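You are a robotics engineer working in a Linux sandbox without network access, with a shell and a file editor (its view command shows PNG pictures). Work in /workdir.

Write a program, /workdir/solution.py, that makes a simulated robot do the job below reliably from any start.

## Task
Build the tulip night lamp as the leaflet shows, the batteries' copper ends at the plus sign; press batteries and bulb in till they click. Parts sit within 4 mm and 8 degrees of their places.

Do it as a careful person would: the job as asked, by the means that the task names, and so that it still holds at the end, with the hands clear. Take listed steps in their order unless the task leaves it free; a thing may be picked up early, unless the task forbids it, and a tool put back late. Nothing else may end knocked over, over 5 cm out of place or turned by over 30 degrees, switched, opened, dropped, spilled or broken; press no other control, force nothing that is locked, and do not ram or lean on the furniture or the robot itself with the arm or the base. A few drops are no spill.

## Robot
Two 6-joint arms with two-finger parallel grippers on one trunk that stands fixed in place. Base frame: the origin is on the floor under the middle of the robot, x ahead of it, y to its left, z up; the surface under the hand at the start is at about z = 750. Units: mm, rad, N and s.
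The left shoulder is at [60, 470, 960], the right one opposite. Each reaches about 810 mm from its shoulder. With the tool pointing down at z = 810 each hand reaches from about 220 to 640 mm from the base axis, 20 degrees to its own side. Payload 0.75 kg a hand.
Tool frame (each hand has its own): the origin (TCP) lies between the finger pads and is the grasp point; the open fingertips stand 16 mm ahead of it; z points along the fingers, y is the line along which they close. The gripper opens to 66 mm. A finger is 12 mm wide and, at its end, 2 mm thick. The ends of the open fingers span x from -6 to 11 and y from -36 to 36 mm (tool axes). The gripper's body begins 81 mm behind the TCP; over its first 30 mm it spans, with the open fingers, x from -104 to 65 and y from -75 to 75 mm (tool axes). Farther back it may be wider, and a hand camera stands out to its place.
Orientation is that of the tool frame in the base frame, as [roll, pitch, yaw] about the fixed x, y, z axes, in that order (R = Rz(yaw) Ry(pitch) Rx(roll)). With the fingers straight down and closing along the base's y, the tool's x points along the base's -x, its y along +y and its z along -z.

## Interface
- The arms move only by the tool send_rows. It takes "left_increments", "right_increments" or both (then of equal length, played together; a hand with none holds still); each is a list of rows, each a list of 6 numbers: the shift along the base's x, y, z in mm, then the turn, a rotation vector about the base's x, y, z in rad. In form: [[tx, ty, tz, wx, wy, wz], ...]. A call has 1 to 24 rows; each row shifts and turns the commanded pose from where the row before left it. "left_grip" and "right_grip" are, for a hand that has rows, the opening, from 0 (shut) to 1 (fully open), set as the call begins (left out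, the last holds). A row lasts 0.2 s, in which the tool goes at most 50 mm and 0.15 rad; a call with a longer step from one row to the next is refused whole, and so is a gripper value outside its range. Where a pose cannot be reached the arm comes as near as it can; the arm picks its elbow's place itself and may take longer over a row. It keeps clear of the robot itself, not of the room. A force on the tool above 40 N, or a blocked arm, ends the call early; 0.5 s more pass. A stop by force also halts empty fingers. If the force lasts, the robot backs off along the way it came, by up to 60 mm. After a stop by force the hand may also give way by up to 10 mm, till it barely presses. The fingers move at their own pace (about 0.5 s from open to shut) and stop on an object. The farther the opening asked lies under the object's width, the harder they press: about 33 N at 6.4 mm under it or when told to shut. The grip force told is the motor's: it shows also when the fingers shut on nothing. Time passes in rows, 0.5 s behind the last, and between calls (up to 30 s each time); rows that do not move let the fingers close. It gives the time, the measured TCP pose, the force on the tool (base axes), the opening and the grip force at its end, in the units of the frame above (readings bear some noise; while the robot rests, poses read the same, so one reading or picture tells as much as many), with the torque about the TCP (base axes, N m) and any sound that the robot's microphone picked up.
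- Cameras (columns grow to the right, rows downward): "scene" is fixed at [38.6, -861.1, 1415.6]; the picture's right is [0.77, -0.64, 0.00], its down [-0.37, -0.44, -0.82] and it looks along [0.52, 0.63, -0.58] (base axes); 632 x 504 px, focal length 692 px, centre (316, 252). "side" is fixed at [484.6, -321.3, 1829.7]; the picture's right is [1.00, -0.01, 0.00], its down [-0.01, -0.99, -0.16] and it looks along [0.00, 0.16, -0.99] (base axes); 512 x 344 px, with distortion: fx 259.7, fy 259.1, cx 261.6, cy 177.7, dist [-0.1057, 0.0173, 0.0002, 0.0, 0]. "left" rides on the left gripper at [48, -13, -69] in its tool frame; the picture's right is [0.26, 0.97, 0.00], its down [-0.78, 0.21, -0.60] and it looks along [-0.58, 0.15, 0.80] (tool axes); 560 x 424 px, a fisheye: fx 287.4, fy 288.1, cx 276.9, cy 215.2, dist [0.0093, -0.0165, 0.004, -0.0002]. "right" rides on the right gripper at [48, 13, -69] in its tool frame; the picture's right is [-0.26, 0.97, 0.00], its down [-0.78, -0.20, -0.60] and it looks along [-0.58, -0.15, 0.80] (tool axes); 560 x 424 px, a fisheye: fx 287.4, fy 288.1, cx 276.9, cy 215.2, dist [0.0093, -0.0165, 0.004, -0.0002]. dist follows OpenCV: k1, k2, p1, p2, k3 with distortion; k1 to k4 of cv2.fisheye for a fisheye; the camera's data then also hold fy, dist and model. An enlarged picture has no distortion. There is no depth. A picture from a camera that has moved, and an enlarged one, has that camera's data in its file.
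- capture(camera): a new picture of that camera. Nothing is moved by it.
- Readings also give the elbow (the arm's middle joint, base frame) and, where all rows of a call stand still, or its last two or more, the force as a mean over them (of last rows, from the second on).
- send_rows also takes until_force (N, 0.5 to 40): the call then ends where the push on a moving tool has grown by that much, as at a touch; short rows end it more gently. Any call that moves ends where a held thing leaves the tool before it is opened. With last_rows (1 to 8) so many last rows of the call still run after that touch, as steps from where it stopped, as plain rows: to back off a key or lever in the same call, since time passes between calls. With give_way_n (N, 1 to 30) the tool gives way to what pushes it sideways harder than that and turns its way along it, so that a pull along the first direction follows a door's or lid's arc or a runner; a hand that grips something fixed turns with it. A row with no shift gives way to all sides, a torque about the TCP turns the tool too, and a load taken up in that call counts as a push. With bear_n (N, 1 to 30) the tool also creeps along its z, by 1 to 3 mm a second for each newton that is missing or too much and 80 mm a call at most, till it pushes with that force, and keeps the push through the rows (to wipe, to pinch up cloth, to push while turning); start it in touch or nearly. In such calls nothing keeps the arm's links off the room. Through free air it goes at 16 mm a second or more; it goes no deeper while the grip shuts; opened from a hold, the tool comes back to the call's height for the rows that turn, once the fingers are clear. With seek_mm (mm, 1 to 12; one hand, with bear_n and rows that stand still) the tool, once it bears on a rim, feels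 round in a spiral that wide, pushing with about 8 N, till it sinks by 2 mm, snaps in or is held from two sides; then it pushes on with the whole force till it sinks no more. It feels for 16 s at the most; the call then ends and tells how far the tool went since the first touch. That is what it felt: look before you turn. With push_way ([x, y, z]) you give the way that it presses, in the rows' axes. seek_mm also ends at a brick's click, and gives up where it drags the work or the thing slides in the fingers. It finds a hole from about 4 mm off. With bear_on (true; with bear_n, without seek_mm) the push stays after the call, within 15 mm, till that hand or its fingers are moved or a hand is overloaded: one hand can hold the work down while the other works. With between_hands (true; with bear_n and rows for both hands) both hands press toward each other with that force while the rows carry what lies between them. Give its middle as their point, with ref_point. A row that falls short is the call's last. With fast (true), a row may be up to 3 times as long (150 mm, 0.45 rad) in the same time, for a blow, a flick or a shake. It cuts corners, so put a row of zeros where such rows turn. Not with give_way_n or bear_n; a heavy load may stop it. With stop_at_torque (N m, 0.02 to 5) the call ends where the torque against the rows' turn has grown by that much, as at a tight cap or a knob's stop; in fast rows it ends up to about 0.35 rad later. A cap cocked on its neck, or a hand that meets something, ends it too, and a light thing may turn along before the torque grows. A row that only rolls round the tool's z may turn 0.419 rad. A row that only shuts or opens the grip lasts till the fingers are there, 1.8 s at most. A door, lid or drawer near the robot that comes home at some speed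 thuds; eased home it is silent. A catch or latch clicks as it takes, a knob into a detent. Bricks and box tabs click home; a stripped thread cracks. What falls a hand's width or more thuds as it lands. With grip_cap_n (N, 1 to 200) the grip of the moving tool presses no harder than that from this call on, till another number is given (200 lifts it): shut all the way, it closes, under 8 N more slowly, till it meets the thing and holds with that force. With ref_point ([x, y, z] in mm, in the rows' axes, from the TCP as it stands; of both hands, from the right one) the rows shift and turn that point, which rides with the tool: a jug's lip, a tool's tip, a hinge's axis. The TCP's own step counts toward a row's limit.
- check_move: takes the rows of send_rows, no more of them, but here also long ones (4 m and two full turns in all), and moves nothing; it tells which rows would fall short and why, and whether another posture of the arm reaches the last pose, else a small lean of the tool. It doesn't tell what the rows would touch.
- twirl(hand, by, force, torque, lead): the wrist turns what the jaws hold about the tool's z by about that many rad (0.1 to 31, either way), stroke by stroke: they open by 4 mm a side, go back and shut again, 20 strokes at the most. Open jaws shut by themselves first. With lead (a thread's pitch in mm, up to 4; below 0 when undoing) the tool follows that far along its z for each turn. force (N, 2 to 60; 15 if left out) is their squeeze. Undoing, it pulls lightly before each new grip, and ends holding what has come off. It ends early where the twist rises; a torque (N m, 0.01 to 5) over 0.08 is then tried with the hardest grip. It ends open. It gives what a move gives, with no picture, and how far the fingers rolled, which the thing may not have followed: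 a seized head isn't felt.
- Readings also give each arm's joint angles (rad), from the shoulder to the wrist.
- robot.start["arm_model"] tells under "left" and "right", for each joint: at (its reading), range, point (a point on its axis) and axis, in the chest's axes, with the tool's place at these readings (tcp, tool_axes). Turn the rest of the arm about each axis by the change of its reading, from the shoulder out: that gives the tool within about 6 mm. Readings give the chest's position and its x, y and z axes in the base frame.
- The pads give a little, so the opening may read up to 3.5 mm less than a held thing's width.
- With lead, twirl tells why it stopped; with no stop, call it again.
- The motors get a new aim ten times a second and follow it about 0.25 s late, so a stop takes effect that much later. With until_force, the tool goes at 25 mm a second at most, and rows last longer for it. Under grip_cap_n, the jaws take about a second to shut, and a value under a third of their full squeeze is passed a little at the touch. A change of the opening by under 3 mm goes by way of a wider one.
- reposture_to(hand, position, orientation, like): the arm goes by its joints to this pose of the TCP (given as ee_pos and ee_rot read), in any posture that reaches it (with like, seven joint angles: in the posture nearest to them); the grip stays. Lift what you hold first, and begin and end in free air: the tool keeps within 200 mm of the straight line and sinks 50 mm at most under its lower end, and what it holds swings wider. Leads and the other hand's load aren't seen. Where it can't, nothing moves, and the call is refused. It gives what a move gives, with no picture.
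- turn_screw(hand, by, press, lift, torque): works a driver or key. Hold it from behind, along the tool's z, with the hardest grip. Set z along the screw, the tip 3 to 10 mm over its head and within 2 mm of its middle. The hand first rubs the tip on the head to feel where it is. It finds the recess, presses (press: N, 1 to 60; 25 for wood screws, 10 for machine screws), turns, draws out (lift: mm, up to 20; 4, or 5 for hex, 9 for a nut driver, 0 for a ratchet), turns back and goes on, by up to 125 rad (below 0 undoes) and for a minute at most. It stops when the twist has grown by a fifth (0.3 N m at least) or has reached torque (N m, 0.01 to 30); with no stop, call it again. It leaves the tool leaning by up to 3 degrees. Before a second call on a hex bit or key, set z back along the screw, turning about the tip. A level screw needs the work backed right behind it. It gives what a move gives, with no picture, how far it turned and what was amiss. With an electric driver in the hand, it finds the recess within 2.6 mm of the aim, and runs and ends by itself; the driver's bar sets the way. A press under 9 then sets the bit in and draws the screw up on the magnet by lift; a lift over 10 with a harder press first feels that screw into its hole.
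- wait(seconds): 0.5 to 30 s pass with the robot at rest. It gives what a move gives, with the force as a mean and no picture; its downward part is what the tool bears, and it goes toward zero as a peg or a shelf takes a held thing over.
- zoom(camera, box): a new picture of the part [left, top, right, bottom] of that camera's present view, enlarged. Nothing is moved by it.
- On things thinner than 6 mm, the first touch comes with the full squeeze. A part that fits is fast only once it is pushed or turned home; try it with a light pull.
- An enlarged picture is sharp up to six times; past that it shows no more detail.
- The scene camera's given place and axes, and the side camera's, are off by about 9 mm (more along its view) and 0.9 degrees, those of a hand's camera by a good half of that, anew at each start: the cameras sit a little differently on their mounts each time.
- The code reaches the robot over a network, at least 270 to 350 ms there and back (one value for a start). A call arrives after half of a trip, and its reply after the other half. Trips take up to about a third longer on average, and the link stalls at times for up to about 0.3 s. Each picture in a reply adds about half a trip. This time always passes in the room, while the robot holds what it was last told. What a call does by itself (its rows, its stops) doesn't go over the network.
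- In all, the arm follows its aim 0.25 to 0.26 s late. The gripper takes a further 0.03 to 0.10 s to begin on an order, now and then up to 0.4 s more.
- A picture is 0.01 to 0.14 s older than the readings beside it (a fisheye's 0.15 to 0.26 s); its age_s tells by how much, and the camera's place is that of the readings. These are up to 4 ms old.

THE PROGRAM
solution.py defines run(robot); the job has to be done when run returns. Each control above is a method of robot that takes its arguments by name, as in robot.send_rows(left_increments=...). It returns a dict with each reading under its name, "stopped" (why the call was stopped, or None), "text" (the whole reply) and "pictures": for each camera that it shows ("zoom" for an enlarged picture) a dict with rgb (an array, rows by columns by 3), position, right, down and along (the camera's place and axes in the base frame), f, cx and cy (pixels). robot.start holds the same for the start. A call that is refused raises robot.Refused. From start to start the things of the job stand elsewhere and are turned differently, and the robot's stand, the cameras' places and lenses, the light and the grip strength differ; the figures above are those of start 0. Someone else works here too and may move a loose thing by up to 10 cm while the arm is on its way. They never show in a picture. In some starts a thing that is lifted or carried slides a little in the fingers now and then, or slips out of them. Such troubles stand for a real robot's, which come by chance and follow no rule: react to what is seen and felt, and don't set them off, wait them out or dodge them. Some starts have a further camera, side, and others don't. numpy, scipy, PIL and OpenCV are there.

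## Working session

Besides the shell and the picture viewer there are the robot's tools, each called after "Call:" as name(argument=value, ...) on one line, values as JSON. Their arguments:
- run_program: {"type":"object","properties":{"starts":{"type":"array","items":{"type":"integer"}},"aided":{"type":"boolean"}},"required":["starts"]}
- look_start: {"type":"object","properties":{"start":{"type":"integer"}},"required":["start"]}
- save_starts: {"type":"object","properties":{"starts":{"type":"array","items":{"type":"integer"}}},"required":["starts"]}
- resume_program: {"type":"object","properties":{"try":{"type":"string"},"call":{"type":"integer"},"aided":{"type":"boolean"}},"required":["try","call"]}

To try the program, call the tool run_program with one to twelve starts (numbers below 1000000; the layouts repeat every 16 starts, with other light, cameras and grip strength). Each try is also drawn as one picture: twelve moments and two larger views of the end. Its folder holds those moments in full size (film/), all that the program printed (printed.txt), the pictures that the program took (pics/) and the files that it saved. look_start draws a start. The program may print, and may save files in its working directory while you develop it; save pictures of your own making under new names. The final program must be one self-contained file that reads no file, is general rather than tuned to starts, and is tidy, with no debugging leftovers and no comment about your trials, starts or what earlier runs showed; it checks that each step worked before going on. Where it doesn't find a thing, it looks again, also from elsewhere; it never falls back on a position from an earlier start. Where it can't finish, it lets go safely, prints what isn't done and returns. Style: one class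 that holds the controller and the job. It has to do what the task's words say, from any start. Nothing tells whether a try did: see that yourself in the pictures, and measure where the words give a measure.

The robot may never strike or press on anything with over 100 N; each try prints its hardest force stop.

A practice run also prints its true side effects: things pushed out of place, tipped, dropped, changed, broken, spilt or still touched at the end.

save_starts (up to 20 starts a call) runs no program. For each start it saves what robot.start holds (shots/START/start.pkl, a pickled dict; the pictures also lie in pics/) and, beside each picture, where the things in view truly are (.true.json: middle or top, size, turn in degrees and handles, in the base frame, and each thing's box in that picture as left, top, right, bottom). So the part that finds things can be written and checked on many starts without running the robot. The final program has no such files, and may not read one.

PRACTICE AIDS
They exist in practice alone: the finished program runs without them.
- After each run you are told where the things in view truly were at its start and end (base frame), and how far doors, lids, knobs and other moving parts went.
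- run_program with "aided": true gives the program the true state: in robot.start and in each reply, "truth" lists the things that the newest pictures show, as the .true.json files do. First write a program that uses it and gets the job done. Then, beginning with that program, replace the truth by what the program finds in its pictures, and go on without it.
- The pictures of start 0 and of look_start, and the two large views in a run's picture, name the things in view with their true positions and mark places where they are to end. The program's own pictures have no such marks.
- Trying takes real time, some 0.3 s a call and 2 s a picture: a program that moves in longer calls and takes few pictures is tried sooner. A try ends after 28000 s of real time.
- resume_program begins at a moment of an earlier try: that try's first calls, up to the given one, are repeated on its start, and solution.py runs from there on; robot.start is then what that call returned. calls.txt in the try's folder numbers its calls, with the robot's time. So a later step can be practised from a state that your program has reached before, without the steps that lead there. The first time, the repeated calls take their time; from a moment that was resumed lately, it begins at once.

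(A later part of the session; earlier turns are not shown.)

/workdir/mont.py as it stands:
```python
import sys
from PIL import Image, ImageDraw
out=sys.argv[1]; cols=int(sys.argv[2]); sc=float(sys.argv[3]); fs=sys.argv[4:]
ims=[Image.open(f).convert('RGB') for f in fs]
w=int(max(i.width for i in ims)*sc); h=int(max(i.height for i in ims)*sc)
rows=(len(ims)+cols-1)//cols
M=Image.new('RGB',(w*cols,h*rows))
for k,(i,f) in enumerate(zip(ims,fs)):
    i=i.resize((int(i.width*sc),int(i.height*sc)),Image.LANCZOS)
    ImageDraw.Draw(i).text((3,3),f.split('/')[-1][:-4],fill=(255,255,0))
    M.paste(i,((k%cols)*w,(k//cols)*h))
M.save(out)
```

Call:
run_program(starts=[1,7,12], aided=true)

```text
start 1: the program ran to its end; ended at 7 s after 13 calls; force stops 0; side effects: none; picture: runs/004_start1/film.png
truly, at the start (base frame, mm): wooden lamp foot middle [492.0, -62.0, 771.0], turned 180.0 degrees; green moss deck middle [331.0, -147.0, 770.0], turned -23.0 degrees; pink chenille tulip middle [378.0, 215.0, 810.0], turned -90.0 degrees; pink chenille tulip middle [378.0, 140.0, 810.0], turned -90.0 degrees; pink chenille tulip middle [378.0, 65.0, 810.0], turned -90.0 degrees; clear dome middle [395.0, -330.0, 842.0], turned 0.0 degrees; pink bow ring middle [330.0, -39.0, 757.0], turned -3.0 degrees; teal battery middle [255.0, 229.0, 765.0], turned -150.0 degrees; teal battery middle [228.0, 53.0, 757.0], turned 73.0 degrees; plug-in bulb middle [392.0, 315.0, 757.0], turned -56.0 degrees; tulip board middle [335.0, 140.0, 764.0], turned -90.0 degrees; dome board middle [315.0, -268.0, 754.0], turned -89.0 degrees; green floral tape roll middle [510.0, 395.0, 756.0], turned -90.0 degrees; night lamp leaflet middle [710.0, 15.0, 926.0], turned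 -90.0 degrees
truly, at the end (base frame, mm): wooden lamp foot middle [492.0, -62.0, 771.0], turned 180.0 degrees; green moss deck middle [331.0, -147.0, 770.0], turned -23.0 degrees; pink chenille tulip middle [378.0, 215.0, 810.0], turned -90.0 degrees; pink chenille tulip middle [378.0, 140.0, 810.0], turned -90.0 degrees; pink chenille tulip middle [378.0, 65.0, 810.0], turned -90.0 degrees; clear dome middle [395.0, -330.0, 842.0], turned 0.0 degrees; pink bow ring middle [330.0, -39.0, 757.0], turned -3.0 degrees; teal battery middle [255.0, 229.0, 765.0], turned -150.0 degrees; teal battery middle [228.0, 53.0, 757.0], turned 73.0 degrees; plug-in bulb middle [392.0, 315.0, 757.0], turned -56.0 degrees; tulip board middle [335.0, 140.0, 764.0], turned -90.0 degrees; dome board middle [315.0, -268.0, 754.0], turned -89.0 degrees; green floral tape roll middle [510.0, 395.0, 756.0], turned -90.0 degrees; night lamp leaflet middle [710.0, 15.0, 926.0], turned -90.0 degrees

start 7: the program ran to its end; ended at 7 s after 13 calls; force stops 0; side effects: none; picture: runs/004_start7/film.png
truly, at the start (base frame, mm): wooden lamp foot middle [495.0, -137.0, 771.0], turned -180.0 degrees; green moss deck middle [327.0, -336.0, 770.0], turned -157.0 degrees; pink chenille tulip middle [340.0, 116.0, 810.0], turned -91.0 degrees; pink chenille tulip middle [339.0, 41.0, 810.0], turned -91.0 degrees; pink chenille tulip middle [338.0, -34.0, 810.0], turned -91.0 degrees; clear dome middle [546.0, -305.0, 834.0], turned 91.0 degrees; pink bow ring middle [344.0, -136.0, 757.0], turned 0.0 degrees; teal battery middle [281.0, -6.0, 765.0], turned -91.0 degrees; teal battery middle [384.0, 307.0, 757.0], turned -145.0 degrees; plug-in bulb middle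 [355.0, -227.0, 761.0], turned 13.0 degrees; tulip board middle [297.0, 41.0, 764.0], turned -91.0 degrees; dome board middle [335.0, -389.0, 754.0], turned -96.0 degrees; night lamp leaflet middle [722.0, -42.0, 926.0], turned -89.0 degrees
truly, at the end (base frame, mm): wooden lamp foot middle [495.0, -137.0, 771.0], turned -180.0 degrees; green moss deck middle [327.0, -336.0, 770.0], turned -157.0 degrees; pink chenille tulip middle [340.0, 116.0, 810.0], turned -91.0 degrees; pink chenille tulip middle [339.0, 41.0, 810.0], turned -91.0 degrees; pink chenille tulip middle [338.0, -34.0, 810.0], turned -91.0 degrees; clear dome middle [546.0, -305.0, 834.0], turned 91.0 degrees; pink bow ring middle [344.0, -136.0, 757.0], turned 0.0 degrees; teal battery middle [281.0, -6.0, 765.0], turned -91.0 degrees; teal battery middle [384.0, 307.0, 757.0], turned -145.0 degrees; plug-in bulb middle [355.0, -227.0, 761.0], turned 13.0 degrees; tulip board middle [297.0, 41.0, 764.0], turned -91.0 degrees; dome board middle [335.0, -389.0, 754.0], turned -96.0 degrees; night lamp leaflet middle [722.0, -42.0, 926.0], turned -89.0 degrees

start 12: the program ran to its end; ended at 7 s after 13 calls; force stops 0; side effects: none; picture: runs/004_start12/film.png
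truly, at the start (base frame, mm): wooden lamp foot middle [478.0, -242.0, 771.0], turned -43.0 degrees; green moss deck middle [439.0, -491.0, 770.0], turned -1.0 degrees; pink chenille tulip middle [347.0, 82.0, 810.0], turned -80.0 degrees; pink chenille tulip middle [361.0, 9.0, 810.0], turned -80.0 degrees; pink chenille tulip middle [374.0, -65.0, 810.0], turned -80.0 degrees; clear dome middle [286.0, -589.0, 842.0], turned 75.0 degrees; pink bow ring middle [335.0, -176.0, 757.0], turned 162.0 degrees; teal battery middle [307.0, -61.0, 765.0], turned -164.0 degrees; teal battery middle [291.0, -343.0, 757.0], turned -133.0 degrees; plug-in bulb middle [333.0, -243.0, 757.0], turned 68.0 degrees; tulip board middle [319.0, 1.0, 764.0], turned -80.0 degrees; green floral tape roll middle [510.0, 245.0, 756.0], turned -90.0 degrees; dome board middle [355.0, -546.0, 754.0], turned -94.0 degrees; pink pipe cleaner flower middle [608.0, 80.0, 769.0], turned -84.0 degrees; night lamp leaflet middle [725.0, -144.0, 926.0], turned -88.0 degrees; spare glue stick middle [475.0, 370.0, 753.0], turned -86.0 degrees
truly, at the end (base frame, mm): wooden lamp foot middle [478.0, -242.0, 771.0], turned -43.0 degrees; green moss deck middle [439.0, -491.0, 770.0], turned -1.0 degrees; pink chenille tulip middle [347.0, 82.0, 810.0], turned -80.0 degrees; pink chenille tulip middle [361.0, 9.0, 810.0], turned -80.0 degrees; pink chenille tulip middle [374.0, -65.0, 810.0], turned -80.0 degrees; clear dome middle [286.0, -589.0, 842.0], turned 75.0 degrees; pink bow ring middle [335.0, -176.0, 757.0], turned 162.0 degrees; teal battery middle [307.0, -61.0, 765.0], turned -164.0 degrees; teal battery middle [291.0, -343.0, 757.0], turned -133.0 degrees; plug-in bulb middle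 [333.0, -243.0, 757.0], turned 68.0 degrees; tulip board middle [319.0, 1.0, 764.0], turned -80.0 degrees; green floral tape roll middle [510.0, 245.0, 756.0], turned -90.0 degrees; dome board middle [355.0, -546.0, 754.0], turned -94.0 degrees; pink pipe cleaner flower middle [608.0, 80.0, 769.0], turned -84.0 degrees; night lamp leaflet middle [725.0, -144.0, 926.0], turned -88.0 degrees; spare glue stick middle [475.0, 370.0, 753.0], turned -86.0 degrees
```

```bash
cd /workdir; cat > g1.py <<'EOF'
import pickle,sys,numpy as np
from PIL import Image
names={'foot':'wooden lamp foot','deck':'green moss deck','tulip':'pink chenille tulip','dome':'clear dome','ring':'pink bow ring','bat':'teal battery','bulb':'plug-in bulb','board':'tulip board','leaf':'night lamp leaflet'}
for k,n in names.items():
    for s in (1,7,12):
        for e in pickle.load(open(f'runs/004_start{s}/log.pkl','rb')):
            if e['thing']['name']==n:
                Image.fromarray(e['pic']['rgb']).save(f'pics/g_{k}_{s}_{e["cam"]}.png')
                print(k,s,e['cam'],e['pic']['rgb'].shape,e['pic']['f'])
EOF
python3 g1.py >/dev/null; python3 mont.py pics/m.png 3 1 pics/g_foot_*_scene.png pics/g_deck_*_scene.png
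```

```text
(no output)
```

View /workdir/pics/m.png

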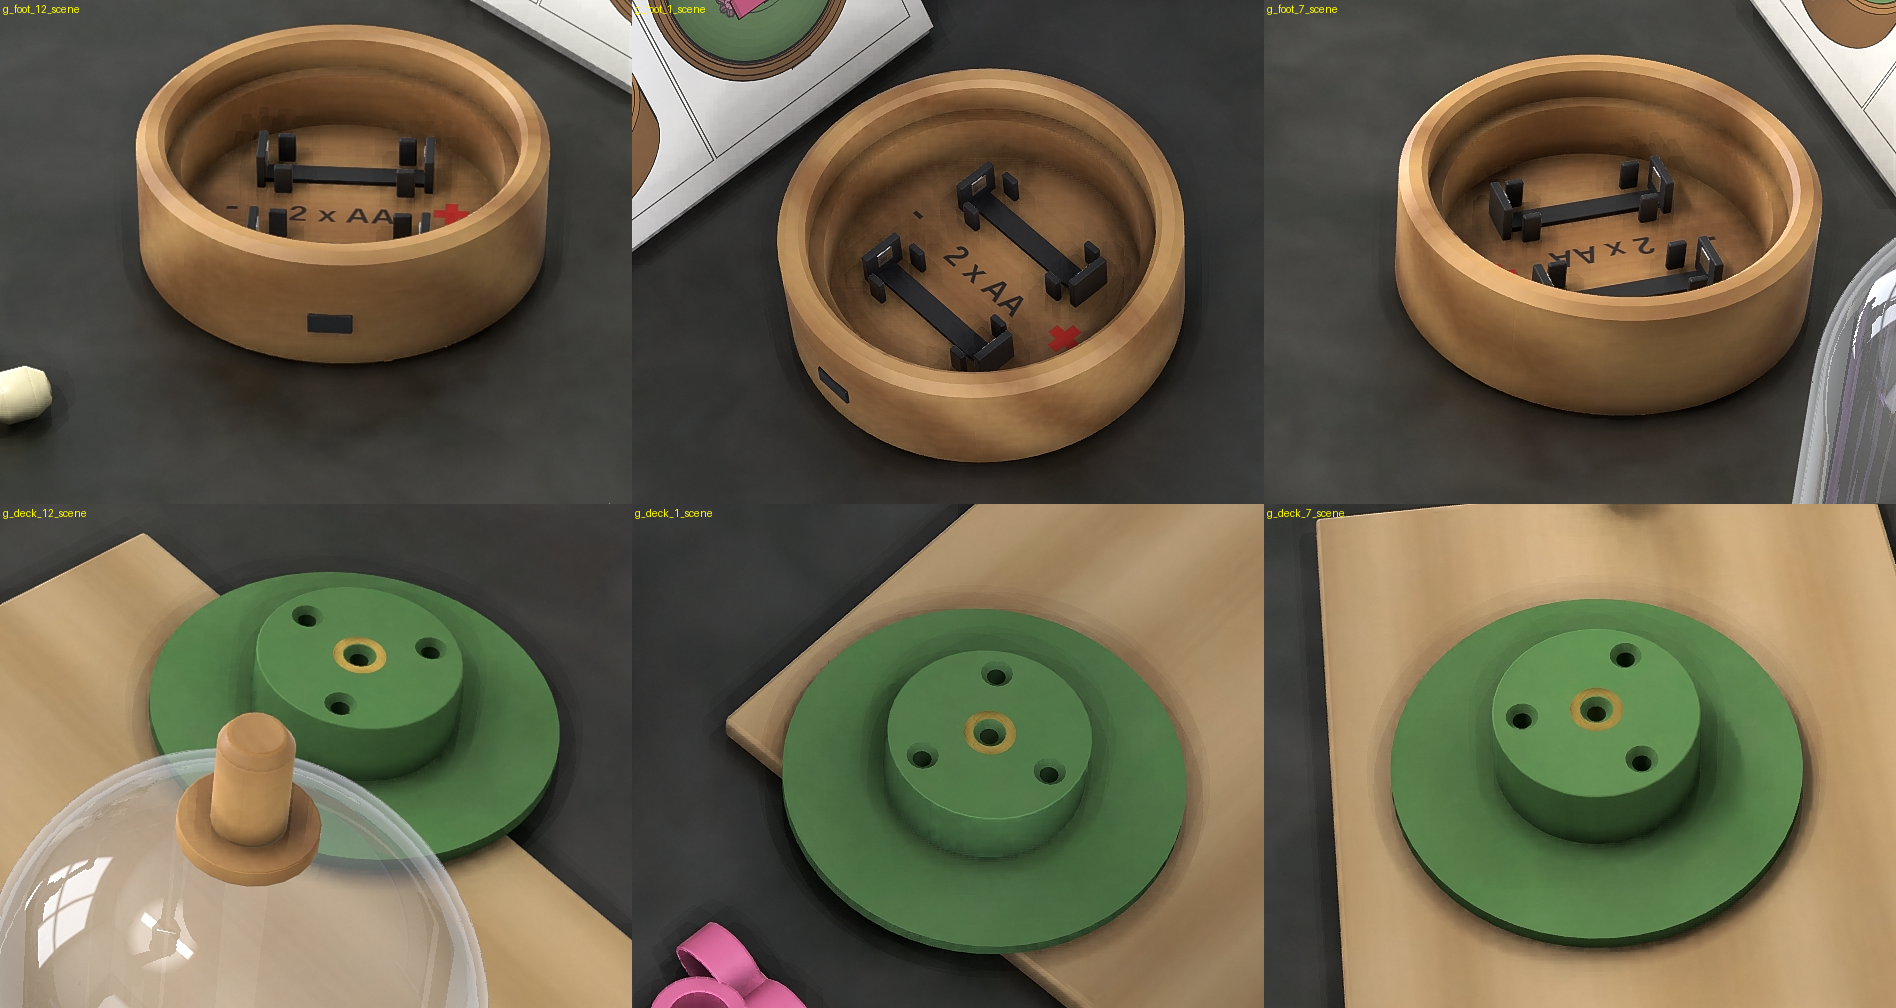

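```bash
cd /workdir; cat > geo.py <<'EOF'
import numpy as np, cv2, pickle
from scipy.spatial.transform import Rotation as Rot
from scipy.optimize import minimize
from scipy.ndimage import map_coordinates, gaussian_filter
from PIL import Image
def pproj(p,X):
    d=np.asarray(X,float)-p['position']; z=d@p['along']
    return np.stack([p['cx']+p['f']*(d@p['right'])/z,p['cy']+p['f']*(d@p['down'])/z],-1)
def grad(p,s=0.8):
    a=np.sqrt(p['rgb'].astype(float))
    gx=np.stack([gaussian_filter(a[...,c],s,order=(0,1)) for c in range(3)],-1)
    gy=np.stack([gaussian_filter(a[...,c],s,order=(1,0)) for c in range(3)],-1)
    return gx,gy
def along(g,uv,n):
    v=np.stack([map_coordinates(g[0][...,c],[uv[:,1],uv[:,0]],order=1)*n[:,0]+map_coordinates(g[1][...,c],[uv[:,1],uv[:,0]],order=1)*n[:,1] for c in range(3)],-1)
    return np.linalg.norm(v,axis=1)
def circ(p,o,r,z,th):
    X=o+np.stack([r*np.cos(th),r*np.sin(th),z+0*th],-1); T=np.stack([-np.sin(th),np.cos(th),0*th],-1)
    uv=pproj(p,X); t=pproj(p,X+0.01*T)-uv; t/=np.linalg.norm(t,axis=1)[:,None]
    return uv,np.stack([t[:,1],-t[:,0]],-1)
def load(name,starts=(1,7,12),cam='scene'):
    return [e for s in starts for e in pickle.load(open(f'runs/004_start{s}/log.pkl','rb')) if e['thing']['name']==name and e['cam']==cam]
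def align(e,circles,base):
    p=e['pic']; o=np.array([*e['thing']['centre'][:2],base]); az=np.arctan2(*(p['position']-o)[[1,0]])
    def score(x,g):
        oo=o+x[0]*p['right']+x[1]*p['down']+x[2]*p['along']
        return -sum(np.sqrt(along(g,*circ(p,oo,r,z,az+np.linspace(a,b,90)))).mean() for r,z,a,b in circles)
    g=grad(p,3)
    best=min(((score((a,b,0),g),a,b) for a in np.arange(-34,35,1.5) for b in np.arange(-34,35,1.5)))
    x=np.array([best[1],best[2],0.])
    for s in (2.5,1.2,0.7):
        g=grad(p,s); x=minimize(score,x,args=(g,),method='Nelder-Mead',options=dict(initial_simplex=x+np.vstack([np.zeros(3),np.diag([.5,.5,8])]))).x
    e['o']=o+x[0]*p['right']+x[1]*p['down']+x[2]*p['along']; e['g']=g; e['az']=az
    print('align',x)
def hough(es,rs,zs,a,b):
    H=np.zeros((len(zs),len(rs)))
    for e in es:
        for i,z in enumerate(zs):
            for j,r in enumerate(rs):
                H[i,j]+=np.median(along(e['g'],*circ(e['pic'],e['o'],r,z,e['az']+np.linspace(a,b,60))))**.5
    return H
def rect(p,o,ex,ey,xr,yr,k=6):
    xs=np.arange(xr[0],xr[1],1/k); ys=np.arange(yr[1],yr[0],-1/k)
    X=o+xs[None,:,None]*ex+ys[:,None,None]*ey
    uv=pproj(p,X).astype(np.float32)
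    im=cv2.remap(p['rgb'],uv[...,0],uv[...,1],cv2.INTER_CUBIC)
    im=(255*(im/255.)**0.7).astype(np.uint8)
    for x in range(int(np.ceil(xr[0]/5))*5,int(xr[1]),5):
        for y in range(int(np.ceil(yr[0]/5))*5,int(yr[1]),5):
            u,v=int(round((x-xr[0])*k)),int(round((yr[1]-y)*k))
            cv2.drawMarker(im,(u,v),(0,255,255) if x%10==0 and y%10==0 else (0,140,255),cv2.MARKER_CROSS,3,1)
        if x%10==0: cv2.putText(im,str(x),(int((x-xr[0])*k)-6,10),0,0.35,(255,255,0))
    for y in range(int(np.ceil(yr[0]/10))*10,int(yr[1]),10): cv2.putText(im,str(y),(0,int((yr[1]-y)*k)+3),0,0.35,(255,255,0))
    return im
def peaks(H,rs,zs,n=10):
    from scipy.ndimage import maximum_filter
    m=(H==maximum_filter(H,5)); idx=np.argwhere(m); idx=sorted(idx,key=lambda ij:-H[tuple(ij)])[:n]
    return [(round(rs[j],2),round(zs[i],2),round(H[i,j],2)) for i,j in idx]
EOF
cat > g2.py <<'EOF'
from geo import *
np.set_printoptions(precision=2,suppress=True,legacy='1.25')
es=load('wooden lamp foot')
P=np.pi
for e in es: align(e,[(66,0,-1.3,1.3),(66,41,1.7,2*P-1.7)],750.)
rs=np.arange(44,68,0.25); zs=np.arange(0,46,0.25)
for a,b in ((-P,P),(P/2,1.5*P),(-P/2,P/2)):
    print(peaks(hough(es,rs,zs,a,b),rs,zs))
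pickle.dump(es,open('pics/foot_es.pkl','wb'))
es=load('green moss deck',(1,7))
for e in es: align(e,[(56,0,-1.3,1.3),(56,4,1.7,2*P-1.7),(56,4,-1.3,1.3)],758.)
rs=np.r_[np.arange(2,9,0.25),np.arange(24,31,0.25),np.arange(52,58,0.25)]; zs=np.arange(-2,28,0.25)
for a,b in ((-P,P),(P/2,1.5*P),(-P/2,P/2)):
    print(peaks(hough(es,rs,zs,a,b),rs,zs))
pickle.dump(es,open('pics/deck_es.pkl','wb'))
EOF
time python3 g2.py
```

```text
align [ 9.83  0.41 20.96]
align [ 6.22 -9.66 -4.24]
align [  7.23 -22.73  -5.58]
[(57.75, 40.5, 4.11), (67.0, 39.5, 3.54), (66.25, 40.75, 3.41), (66.5, 0.75, 2.65), (63.75, 42.5, 2.63), (59.75, 42.5, 2.48), (62.0, 44.5, 2.13), (57.25, 30.25, 1.82), (64.25, 36.25, 1.72), (67.5, 2.75, 1.67)]
[(65.5, 41.5, 5.25), (63.5, 43.0, 4.34), (57.5, 40.75, 4.02), (59.5, 42.75, 2.39), (57.5, 29.75, 2.22), (54.0, 43.25, 2.01), (52.75, 9.25, 1.87), (52.5, 29.75, 1.87), (51.0, 11.0, 1.71), (55.5, 7.25, 1.7)]
[(66.25, 0.25, 5.17), (57.5, 40.0, 4.56), (66.75, 39.0, 3.03), (65.25, 37.5, 2.66), (63.5, 41.75, 2.15), (53.75, 36.75, 1.93), (52.0, 35.5, 1.86), (52.25, 32.25, 1.83), (54.25, 35.0, 1.58), (55.25, 35.0, 1.56)]
align [ 9.83 -0.6   4.82]
align [  3.86  -9.72 -13.88]
[(2.5, 22.0, 3.56), (4.5, 23.75, 2.78), (56.0, 4.0, 2.39), (27.75, 23.25, 2.32), (7.25, 24.0, 1.92), (5.5, 26.25, 1.79), (5.75, 22.0, 1.67), (2.0, 27.25, 1.61), (4.0, 19.75, 1.53), (57.25, 2.5, 1.51)]
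[(2.5, 22.0, 3.63), (4.5, 23.75, 2.76), (27.75, 23.75, 2.12), (7.0, 24.25, 1.92), (56.5, 3.5, 1.89), (55.0, 5.5, 1.88), (56.0, 4.25, 1.88), (2.0, 27.75, 1.87), (2.0, 15.5, 1.68), (6.75, 20.5, 1.64)]
[(2.5, 22.0, 3.72), (4.25, 23.75, 3.5), (55.5, -1.0, 3.29), (55.75, 3.5, 3.23), (27.75, 23.25, 2.46), (7.0, 23.5, 1.95), (6.75, 27.75, 1.67), (3.25, 18.75, 1.38), (4.25, 19.25, 1.37), (27.5, 3.5, 1.36)]
real	1m58.491s
user	1m56.706s
sys	0m0.957s
```

```bash
cd /workdir; cat > g3.py <<'EOF'
from geo import *
es=pickle.load(open('pics/foot_es.pkl','rb'))
def axes(e):
    a=np.radians(e['thing']['yaw']); return np.array([np.cos(a),np.sin(a),0]),np.array([-np.sin(a),np.cos(a),0])
Z=np.array([0,0,1.])
ims=[]
for e in (es[0],es[2]):
    ex,ey=axes(e)
    ims.append(rect(e['pic'],e['o']+Z*9,ex,ey,(-45,50),(-40,40),7))
top=np.hstack(ims)
ims=[]
e=es[2]; ex,ey=axes(e)
ims.append(rect(e['pic'],e['o']+ey*20,ex,Z,(-45,50),(-5,35),7))
e=es[1]; ex,ey=axes(e)
ims.append(rect(e['pic'],e['o']-ey*20,ex,Z,(-45,50),(-5,35),7))
Image.fromarray(np.vstack([top,np.hstack(ims)])).save('pics/m.png')
EOF
python3 g3.py
```

```text
(no output)
```

View /workdir/pics/m.png

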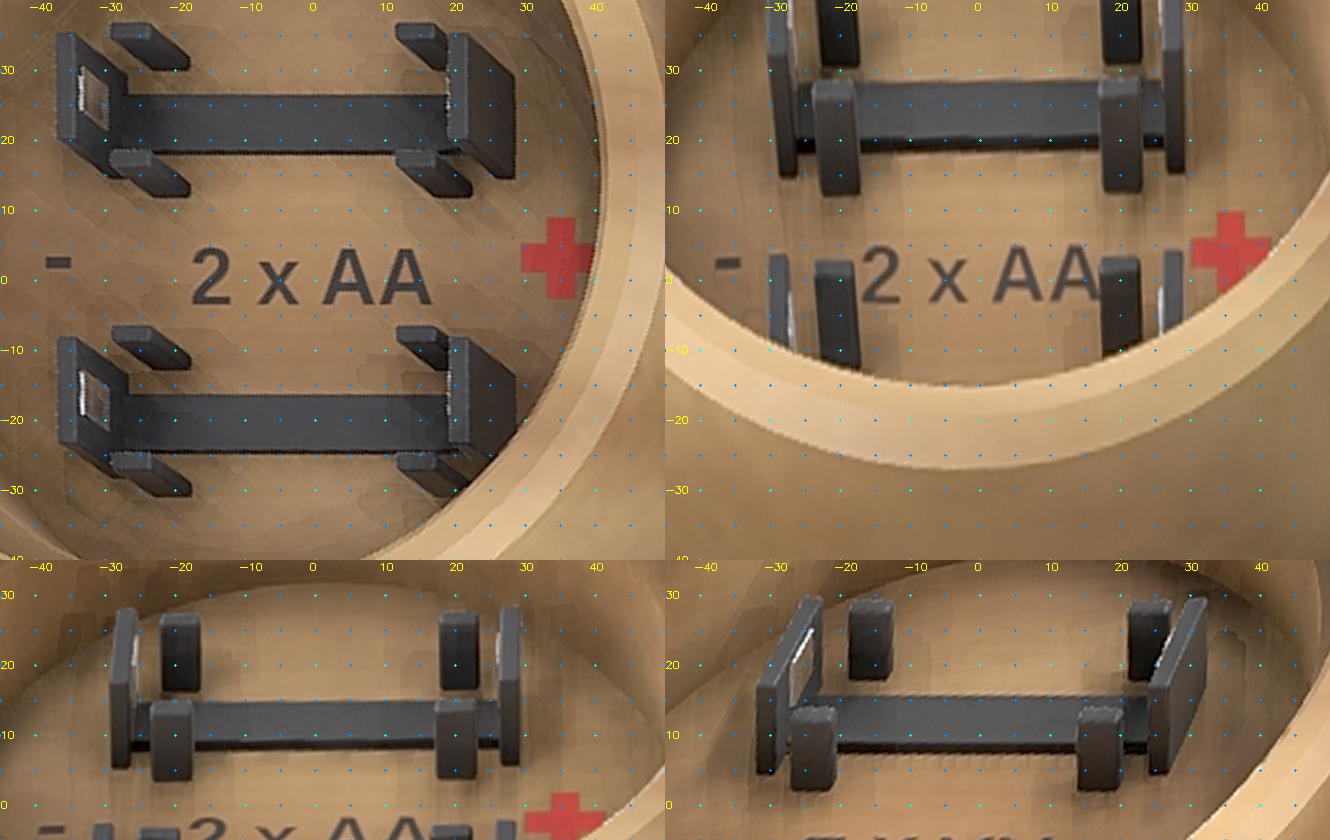

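```bash
cd /workdir; cat > g4.py <<'EOF'
from geo import *
Z=np.array([0,0,1.])
ims=[]
def side(e,o,xr,yr,k):
    p=e['pic']; v=o-p['position']; ex=np.cross(v,Z); ex/=np.linalg.norm(ex)
    return rect(p,o,ex,Z,xr,yr,k)
for e in load('clear dome',(7,12)):
    ims.append(side(e,np.array([*e['thing']['centre'][:2],e['thing']['foot_top_z'][0]]),(-75,75),(-55,185),3.5))
for e in load('pink chenille tulip',(7,12)):
    ims.append(side(e,np.array([*e['thing']['centre'][:2],e['thing']['foot_top_z'][0]]),(-30,30),(-20,120),6))
Image.fromarray(np.hstack([i[:838] for i in ims])).save('pics/m.png')
EOF
python3 g4.py;  python3 mont.py pics/m2.png 3 0.8 pics/g_bulb_*_scene.png pics/g_ring_*_scene.png
```

```text
(no output)
```

View /workdir/pics/m.png

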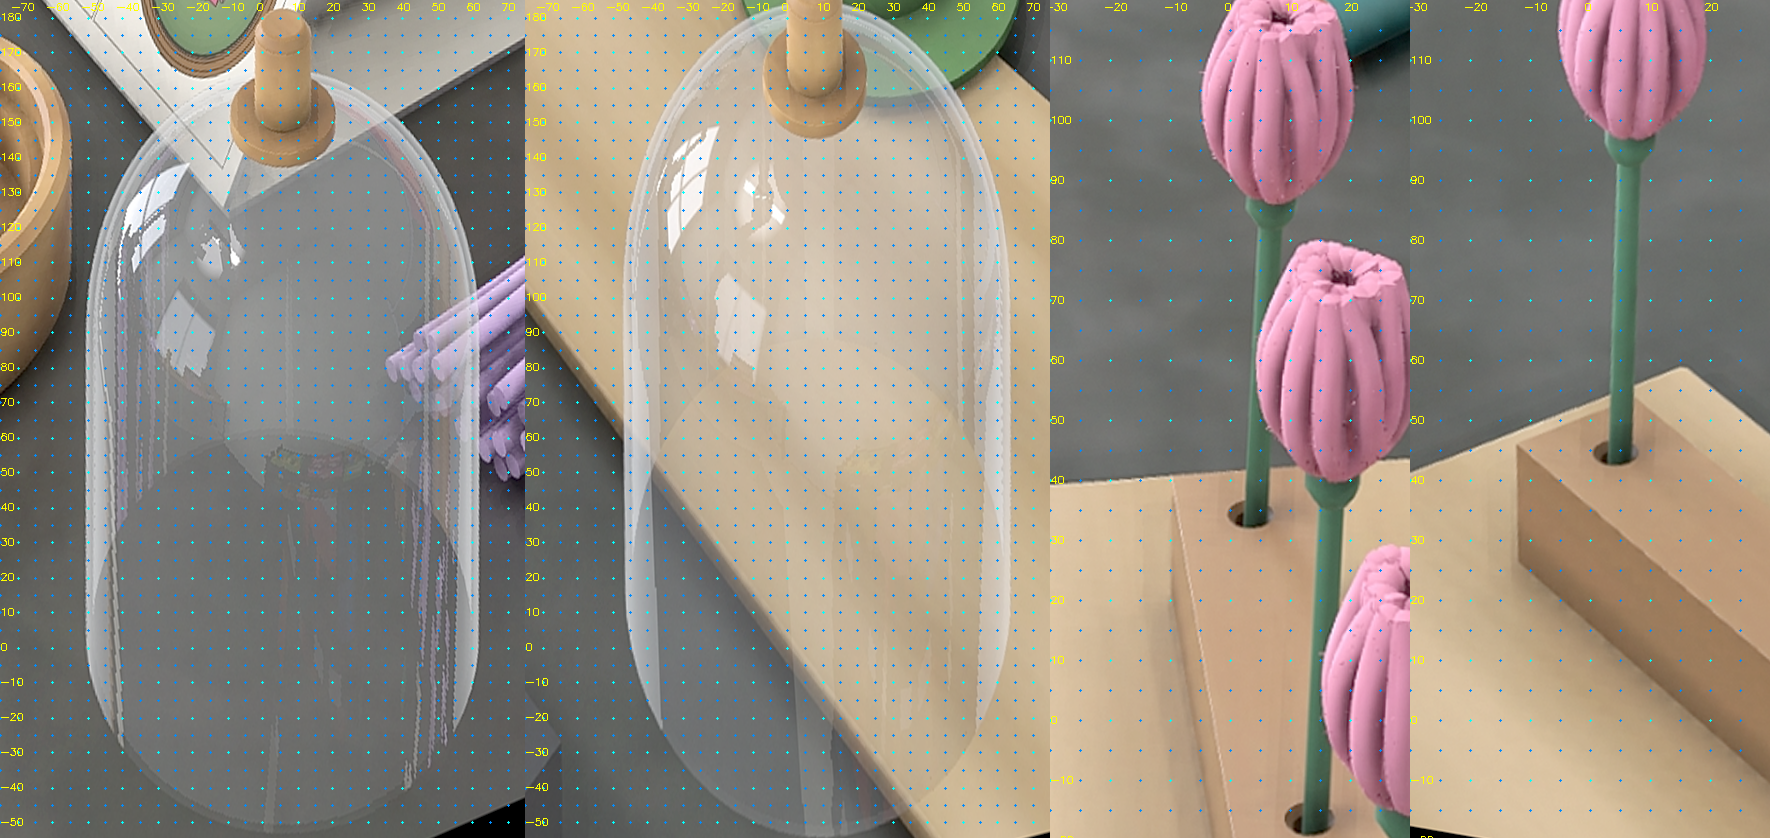

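View /workdir/pics/m2.png

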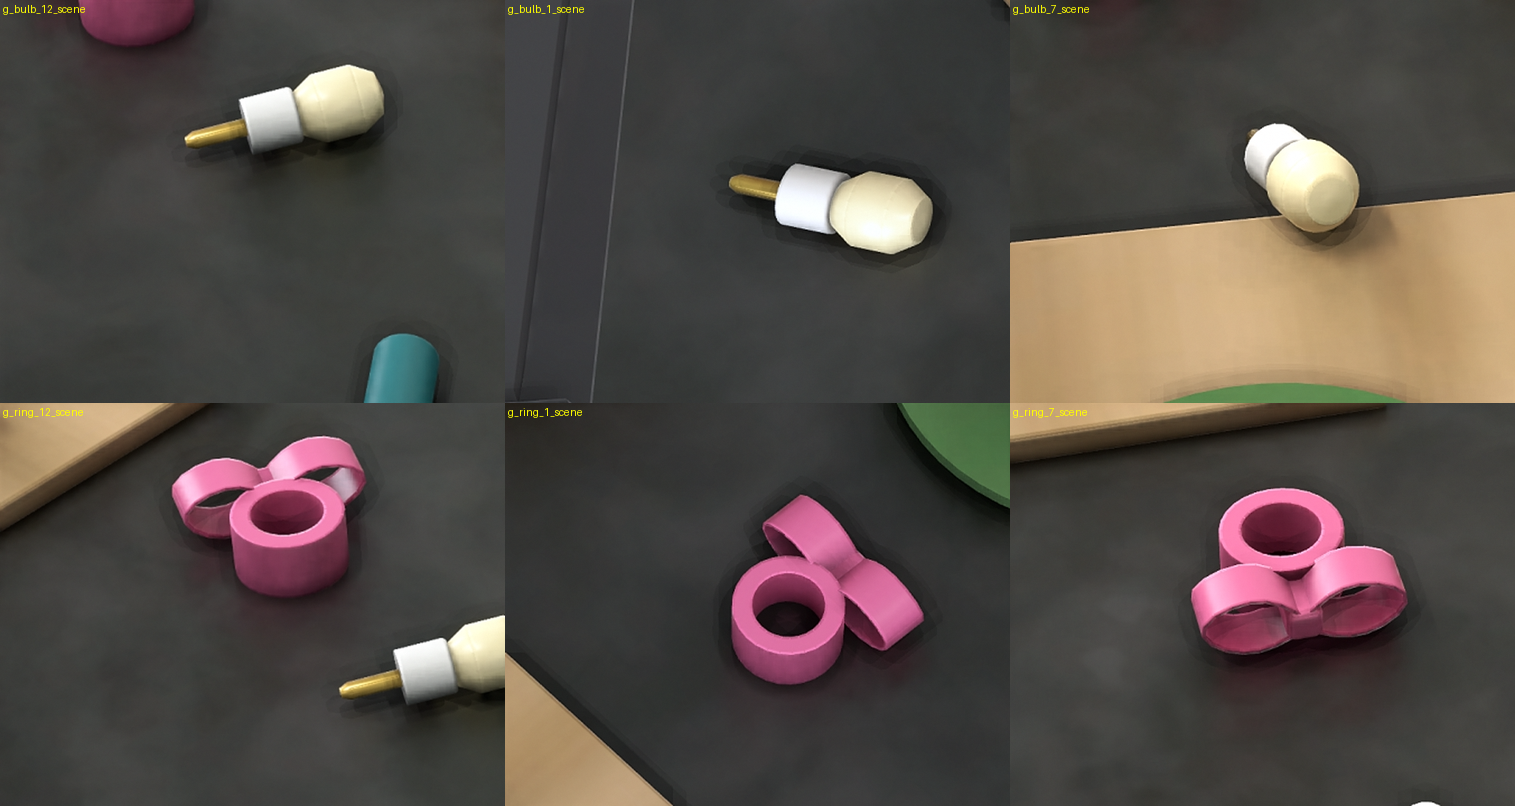

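```bash
cd /workdir
cat > kin.py <<'EOF'
import numpy as np
from scipy.spatial.transform import Rotation
UP=np.array([0.,0,1])
def rot(v): return Rotation.from_rotvec(v).as_matrix()
def rotvec(R): return Rotation.from_matrix(R).as_rotvec()
def pose(R=np.eye(3),p=(0,0,0)):
    T=np.eye(4); T[:3,:3]=R; T[:3,3]=p; return T
def inv(T): return pose(T[:3,:3].T,-T[:3,:3].T@T[:3,3])
def rx(a): c,s=np.cos(a),np.sin(a); return np.array([[1,0,0],[0,c,-s],[0,s,c]])
def ry(a): c,s=np.cos(a),np.sin(a); return np.array([[c,0,s],[0,1,0],[-s,0,c]])
def rz(a): c,s=np.cos(a),np.sin(a); return np.array([[c,-s,0],[s,c,0],[0,0,1]])
SIDE={'right':1,'left':-1}
UPPER=np.array([59.55,0,300.]); FORE=300.; HAND=199.7
TOOL=np.array([[0,0,1],[0,1,0],[-1,0,0.]])
def shoulder(h): return np.array([60.,-470*SIDE[h],960])
def chain(h,q):
    R1=rz(q[0]); R2=R1@ry(q[1]); e=shoulder(h)+R2@UPPER
    R3=R2@ry(q[2]-np.pi/2); w=e+R3[:,0]*FORE
    R4=R3@rx(q[3]); R5=R4@ry(q[4]); R6=R5@rx(q[5])
    T=pose(R6@TOOL,w+R6[:,0]*HAND)
    return T,np.array([UP,R1[:,1],R1[:,1],R3[:,0],R4[:,1],R5[:,0]]),np.array([shoulder(h),shoulder(h),e,w,w,w])
def fk(h,q): return chain(h,q)[0]
def jac(h,q):
    T,a,p=chain(h,q); return np.vstack([np.cross(a,T[:3,3]-p).T,a.T])
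def ik(h,T):
    w=T[:3,3]-HAND*T[:3,2]-shoulder(h); L=np.linalg.norm(UPPER); d=np.linalg.norm(w)
    if d>L+FORE-0.5: return None
    q0=np.arctan2(w[1],w[0]); el=np.arctan2(w[2],np.hypot(w[0],w[1]))
    a=np.arccos((L*L+d*d-FORE**2)/(2*L*d)); b=np.arccos((FORE**2+d*d-L*L)/(2*FORE*d))
    q1=np.pi/2-el-a-np.arctan2(UPPER[0],UPPER[2]); q2=np.pi/2-q1-(el-b)
    M=(rz(q0)@ry(q1+q2-np.pi/2)).T@T[:3,:3]@TOOL.T
    return np.array([q0,q1,q2,np.arctan2(M[1,0],-M[2,0]),np.arccos(np.clip(M[0,0],-1,1)),np.arctan2(M[0,1],M[0,2])])
def readq(r,h):
    s=SIDE[h]; return np.delete(r[h+'_joint angles'],2)*np.array([s,1,1,s,1,s])
def readT(r,h): return pose(Rotation.from_euler('xyz',r[h+'_ee_rot']).as_matrix(),r[h+'_ee_pos'])
DOWN=np.diag([-1.,1,-1])
if __name__=='__main__':
    import pickle
    np.set_printoptions(precision=4,suppress=True)
    rs=[e['read'] for e in pickle.load(open('runs/003_start0/log.pkl','rb'))][:4]+[pickle.load(open(f'shots/{s}/start.pkl','rb')) for s in (1,2,13)]
    for r in rs:
        for h in SIDE:
            T=readT(r,h); q=readq(r,h); print(h,fk(h,q)[:3,3]-T[:3,3],ik(h,T)-q)
EOF
python3 kin.py
cat > solution.py <<'EOF'
import sys; sys.path.insert(0,'/workdir')
from kin import *
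import pickle
class T:
    def __init__(s,robot):
        s.r=robot; s.last=robot.start; s.log=[]; s.moves=[]
        s.cmd={h:readT(s.last,h) for h in SIDE}
    def goq(s,h,q,still=0):
        q0=ik(h,s.cmd[h]); Ts=None
        n=1
        while True:
            Ts=[s.cmd[h]]+[fk(h,q0+(q-q0)*k/n) for k in range(1,n+1)]
            rows=[list(b[:3,3]-a[:3,3])+list(rotvec(b[:3,:3]@a[:3,:3].T)) for a,b in zip(Ts,Ts[1:])]
            r=np.array(rows)
            if np.linalg.norm(r[:,:3],axis=1).max()<35 and np.linalg.norm(r[:,3:],axis=1).max()<0.14: break
            n+=1
        rows+=[[0]*6]*still
        for i in range(0,len(rows),24):
            s.last=s.r.send_rows(**{h+'_increments':rows[i:i+24]})
            if s.last['stopped']: print('STOP',s.last['stopped'])
        s.cmd[h]=Ts[-1]
        s.moves.append(dict(h=h,cmd=s.cmd[h],read={k:v for k,v in s.last.items() if k not in('pictures','truth','text')}))
    def pic(s,h,tag):
        r=s.r.capture(camera=h)
        s.log.append(dict(h=h,tag=tag,pic=r['pictures'][h],read={k:v for k,v in s.last.items() if k!='pictures'},cmd=s.cmd[h]))
def run(robot):
    t=T(robot); rng=np.random.default_rng(1)
    foot=[x for x in robot.start['truth'] if x['name']=='wooden lamp foot'][0]; c=np.array(foot['centre'])
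    t.goq('left',ik('left',pose(DOWN,[300,400,1050])))
    h='right'; k=0
    t.goq(h,ik(h,pose(DOWN,[c[0]-30,c[1]-30,1000])))
    while k<36:
        yaw=rng.uniform(-2.2,3.8) if k%2 else rng.uniform(0,1.8); tilt=rng.uniform(-0.2,0.6) if k%2 else rng.uniform(0.3,1.0)
        R=rz(yaw)@ry(-tilt)@rx(rng.uniform(-.15,.15))@DOWN
        v=np.array([-0.25,-0.1,0.96])
        cam=c-R@v*rng.uniform(190,300); p=cam-R@np.array([48,13,-69.])
        P=pose(R,p); q=ik(h,P)
        if q is None or q[4]<0.3 or q[4]>2.1 or abs(q[5])>2.9 or abs(q[3])>2.3 or q[2]<0.6 or q[2]>2.7 or p[2]<890 or p[0]>480 or p[1]<-420 or p[0]<200: continue
        ql=ik(h,t.cmd[h])
        if min(fk(h,ql+(q-ql)*u)[2,3] for u in np.linspace(0,1,9))<885: continue
        t.goq(h,q,2); t.pic(h,'far'); k+=1
    q=ik(h,pose(rz(0.8)@DOWN,[c[0]-5,c[1]-5,850])); t.goq(h,ik(h,pose(rz(0.8)@DOWN,[c[0]-5,c[1]-5,930]))); t.goq(h,q,2); t.pic(h,'step')
    for j in range(6):
        for d in (0.03,0.0,-0.03,0.0):
            t.goq(h,q+np.eye(6)[j]*d*(2 if j>2 else 1),2); t.pic(h,'step')
    pickle.dump(dict(log=t.log,moves=t.moves,truth=robot.start['truth']),open('log.pkl','wb'))
EOF
```

```text
right [-0.0905  0.0612  0.5782] [-0.0002  0.0016 -0.0007 -0.      0.0005  0.0015]
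left [-0.2913 -0.3191 -0.5558] [ 0.0007 -0.0021  0.0015  0.0005 -0.0017  0.    ]
right [-0.1815 -0.0195 -0.2192] [ 0.0005 -0.0004  0.     -0.0018 -0.0007  0.0013]
left [0.275  0.3724 0.6916] [-0.0012 -0.      0.0023  0.0005 -0.0027  0.0002]
right [-0.1815 -0.0195 -0.2192] [ 0.0005 -0.0004  0.     -0.0018 -0.0007  0.0013]
left [0.275  0.3724 0.6916] [-0.0012 -0.      0.0023  0.0005 -0.0027  0.0002]
right [-0.2512  0.5483 -0.2062] [-0.0011 -0.0015  0.002  -0.0001 -0.0018  0.    ]
left [ 0.3103  0.3249 -0.0055] [-0.0006 -0.0001  0.0002 -0.0009 -0.0006  0.0017]
right [-0.0327 -0.3954 -0.1479] [ 0.0015  0.0012 -0.0022 -0.0023  0.0009  0.0009]
left [ 0.0033 -0.0507  0.3079] [-0.0002 -0.0002  0.0012  0.0007 -0.0011 -0.0016]
right [ 0.4876 -0.122   0.0649] [ 0.001  -0.0009  0.0015 -0.0001 -0.0002  0.0015]
left [ 0.0444  0.1799 -0.2936] [-0.0004 -0.0007  0.0002  0.0001 -0.001   0.0003]
right [-0.3991  0.3925  0.0164] [-0.0004 -0.0009  0.0013 -0.002  -0.0009  0.002 ]
left [ 0.0243 -0.3931  0.3673] [ 0.0012 -0.0002  0.0015 -0.0007 -0.0006 -0.0004]
```

Call:
run_program(starts=[4,11], aided=true)

```text
start 4: the program ran to its end; ended at 224 s after 128 calls; force stops 0; side effects: none; picture: runs/005_start4/film.png
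truly, at the start (base frame, mm): wooden lamp foot middle [292.0, -141.0, 771.0], turned -162.0 degrees; green moss deck middle [282.0, -330.0, 770.0], turned 128.0 degrees; pink chenille tulip middle [356.0, 172.0, 810.0], turned -87.0 degrees; pink chenille tulip middle [360.0, 97.0, 810.0], turned -87.0 degrees; pink chenille tulip middle [364.0, 22.0, 810.0], turned -87.0 degrees; clear dome middle [300.0, -516.0, 842.0], turned -6.0 degrees; pink bow ring middle [480.0, -158.0, 757.0], turned -94.0 degrees; teal battery middle [271.0, 212.0, 765.0], turned 58.0 degrees; teal battery middle [418.0, 81.0, 762.0], turned -11.0 degrees; plug-in bulb middle [286.0, 154.0, 765.0], turned 4.0 degrees; tulip board middle [318.0, 95.0, 764.0], turned -87.0 degrees; dome board middle [317.0, -404.0, 754.0], turned -92.0 degrees; green floral tape roll middle [510.0, 345.0, 756.0], turned -90.0 degrees; night lamp leaflet middle [741.0, -47.0, 926.0], turned -89.0 degrees; pink pipe cleaner flower middle [608.0, 180.0, 769.0], turned -84.0 degrees
truly, at the end (base frame, mm): wooden lamp foot middle [292.0, -141.0, 771.0], turned -162.0 degrees; green moss deck middle [282.0, -330.0, 770.0], turned 128.0 degrees; pink chenille tulip middle [356.0, 172.0, 810.0], turned -87.0 degrees; pink chenille tulip middle [360.0, 97.0, 810.0], turned -87.0 degrees; pink chenille tulip middle [364.0, 22.0, 810.0], turned -87.0 degrees; clear dome middle [300.0, -516.0, 842.0], turned -6.0 degrees; pink bow ring middle [480.0, -158.0, 757.0], turned -94.0 degrees; teal battery middle [271.0, 212.0, 765.0], turned 58.0 degrees; teal battery middle [418.0, 81.0, 762.0], turned -11.0 degrees; plug-in bulb middle [286.0, 154.0, 765.0], turned 4.0 degrees; tulip board middle [318.0, 95.0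, 764.0], turned -87.0 degrees; dome board middle [317.0, -404.0, 754.0], turned -92.0 degrees; spare glue stick middle [475.0, 470.0, 753.0], turned -86.0 degrees; green floral tape roll middle [510.0, 345.0, 756.0], turned -90.0 degrees; pliers middle [548.0, 448.0, 758.0], turned -80.0 degrees

start 11: the program ran to its end; ended at 224 s after 128 calls; force stops 0; side effects: none; picture: runs/005_start11/film.png
truly, at the start (base frame, mm): wooden lamp foot middle [332.0, -251.0, 771.0], turned -3.0 degrees; green moss deck middle [321.0, -408.0, 770.0], turned 105.0 degrees; pink chenille tulip middle [377.0, 48.0, 810.0], turned -88.0 degrees; pink chenille tulip middle [379.0, -27.0, 810.0], turned -88.0 degrees; pink chenille tulip middle [382.0, -102.0, 810.0], turned -88.0 degrees; clear dome middle [425.0, -650.0, 842.0], turned -88.0 degrees; pink bow ring middle [452.0, -308.0, 757.0], turned -95.0 degrees; teal battery middle [513.0, -89.0, 757.0], turned 59.0 degrees; teal battery middle [464.0, -219.0, 757.0], turned -159.0 degrees; plug-in bulb middle [480.0, -156.0, 757.0], turned 36.0 degrees; tulip board middle [337.0, -28.0, 764.0], turned -88.0 degrees; green floral tape roll middle [510.0, 245.0, 756.0], turned -90.0 degrees; night lamp leaflet middle [686.0, -160.0, 926.0], turned -87.0 degrees; dome board middle [374.0, -544.0, 754.0], turned -98.0 degrees; pink pipe cleaner flower middle [608.0, 80.0, 769.0], turned -84.0 degrees; spare glue stick middle [475.0, 370.0, 753.0], turned -86.0 degrees
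truly, at the end (base frame, mm): wooden lamp foot middle [332.0, -251.0, 771.0], turned -3.0 degrees; green moss deck middle [321.0, -408.0, 770.0], turned 105.0 degrees; pink chenille tulip middle [377.0, 48.0, 810.0], turned -88.0 degrees; pink chenille tulip middle [379.0, -27.0, 810.0], turned -88.0 degrees; pink chenille tulip middle [382.0, -102.0, 810.0], turned -88.0 degrees; clear dome middle [425.0, -650.0, 842.0], turned -88.0 degrees; pink bow ring middle [452.0, -308.0, 757.0], turned -95.0 degrees; teal battery middle [513.0, -89.0, 757.0], turned 59.0 degrees; teal battery middle [464.0, -219.0, 757.0], turned -159.0 degrees; plug-in bulb middle [480.0, -156.0, 757.0], turned 36.0 degrees; tulip board middle [337.0, -28.0, 764.0], turned -88.0 degrees; dome board middle [374.0, -544.0, 754.0], turned -98.0 degrees; spare glue stick middle [475.0, 370.0, 753.0], turned -86.0 degrees; night lamp leaflet middle [686.0, -160.0, 926.0], turned -87.0 degrees; pliers middle [548.0, 348.0, 758.0], turned -80.0 degrees; green floral tape roll middle [510.0, 245.0, 756.0], turned -90.0 degrees
```

```bash
cd /workdir; cat > vis0.py <<'EOF'
from kin import *
import cv2, pickle
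from PIL import Image
def camT(p):
    R=np.array([p['right'],p['down'],p['along']]).T; u,_,v=np.linalg.svd(R); return pose(u@v,p['position'])
def project(p,X):
    z=X[...,2:]; xy=X[...,:2]; f=np.array([p['f'],p.get('fy',p['f'])]); c=np.array([p['cx'],p['cy']])
    if p.get('model')=='fisheye':
        r=np.linalg.norm(xy,axis=-1,keepdims=True)+1e-9; t=np.arctan2(r,z); k=p['dist']; t2=t*t
        return xy/r*t*(1+t2*(k[0]+t2*(k[1]+t2*(k[2]+t2*k[3]))))*f+c
    return xy/np.maximum(z,1e-3)*f+c
def ap(T,X): return X@T[:3,:3].T+T[:3,3]
def circle(r,z,n=90,c=(0,0)):
    a=np.arange(n)*2*np.pi/n; return np.stack([c[0]+r*np.cos(a),c[1]+r*np.sin(a),z+0*a],-1)
def footT(truth):
    f=[x for x in truth if x['name']=='wooden lamp foot'][0]; return pose(rz(np.radians(f['yaw'])),[*f['centre'][:2],750])
if __name__=='__main__':
    ims=[]
    for s in (4,11):
        D=pickle.load(open(f'runs/005_start{s}/log.pkl','rb')); F=footT(D['truth'])
        for e in D['log'][:4]:
            p=e['pic']; im=p['rgb'].copy(); T=inv(camT(p))@F
            for uv in project(p,ap(T,np.vstack([circle(66,41),[[35,0,10]]]))): cv2.circle(im,tuple(int(round(x)) for x in uv),1,(0,255,255),-1)
            ims.append(im[:300,100:500])
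    Image.fromarray(np.vstack([np.hstack(ims[:4]),np.hstack(ims[4:])])).save('pics/m.png')
    for s in (4,11):
        D=pickle.load(open(f'runs/005_start{s}/log.pkl','rb'))
        np.set_printoptions(precision=1,suppress=True,linewidth=200)
        M=D['moves']; qp=None; U=[];S=[];Q=[];TAU=[]
        for m in M[1:]:
            q=ik('right',readT(m['read'],'right')); qc=ik('right',m['cmd'])
            if qp is not None and 'right_mean force' in m['read']:
                U.append(qc-q); S.append(q-qp); Q.append(q); TAU.append(jac('right',q).T@np.r_[np.array(m['read']['right_mean force'])/1000,m['read']['right_wrist_torque']])
            qp=q
        U,S,Q,TAU=map(np.array,(U,S,Q,TAU))
        TAU=np.array([np.vstack([jac('right',q)[:3]/1000,jac('right',q)[3:]]).T@np.r_[m['read']['right_mean force'],m['read']['right_wrist_torque']] for q,m in zip(Q,[m for m in M[2:] if 'right_mean force' in m['read']])])
        for j in range(6):
            a=U[S[:,j]>0.015,j]*1000; b=U[S[:,j]<-0.015,j]*1000
            k=np.polyfit(U[:,j],TAU[:,j],1)
            print(s,j,'pos %.1f+-%.1f neg %.1f+-%.1f'%(a.mean(),a.std(),b.mean(),b.std()),'kp %.1f off %.2f res %.3f'%(k[0],k[1],np.std(np.polyval(k,U[:,j])-TAU[:,j])))
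EOF
python3 vis0.py
```

```text
4 0 pos 3.3+-8.4 neg 2.1+-7.5 kp -4.7 off -0.00 res 0.217
4 1 pos 6.4+-11.5 neg -7.7+-10.0 kp -20.0 off 0.16 res 0.353
4 2 pos 2.5+-7.9 neg -0.5+-13.2 kp -0.3 off 0.10 res 1.278
4 3 pos -6.0+-16.2 neg -6.4+-13.2 kp 0.7 off 0.01 res 0.096
4 4 pos -18.1+-16.3 neg -21.3+-13.2 kp -0.8 off 0.11 res 0.707
4 5 pos 12.4+-15.3 neg 1.5+-12.9 kp -0.4 off 0.00 res 0.024
11 0 pos 0.9+-6.4 neg 1.8+-8.3 kp 0.5 off -0.07 res 0.243
11 1 pos 1.7+-8.2 neg -10.1+-6.6 kp -20.3 off -0.02 res 0.418
11 2 pos 4.0+-4.7 neg -5.6+-9.0 kp -88.6 off -0.23 res 1.283
11 3 pos -2.0+-8.9 neg -1.6+-9.8 kp 3.4 off 0.05 res 0.152
11 4 pos -11.6+-11.7 neg -14.0+-8.1 kp 0.7 off 0.06 res 0.715
11 5 pos 2.3+-11.3 neg -0.1+-9.5 kp -0.5 off 0.00 res 0.027
```

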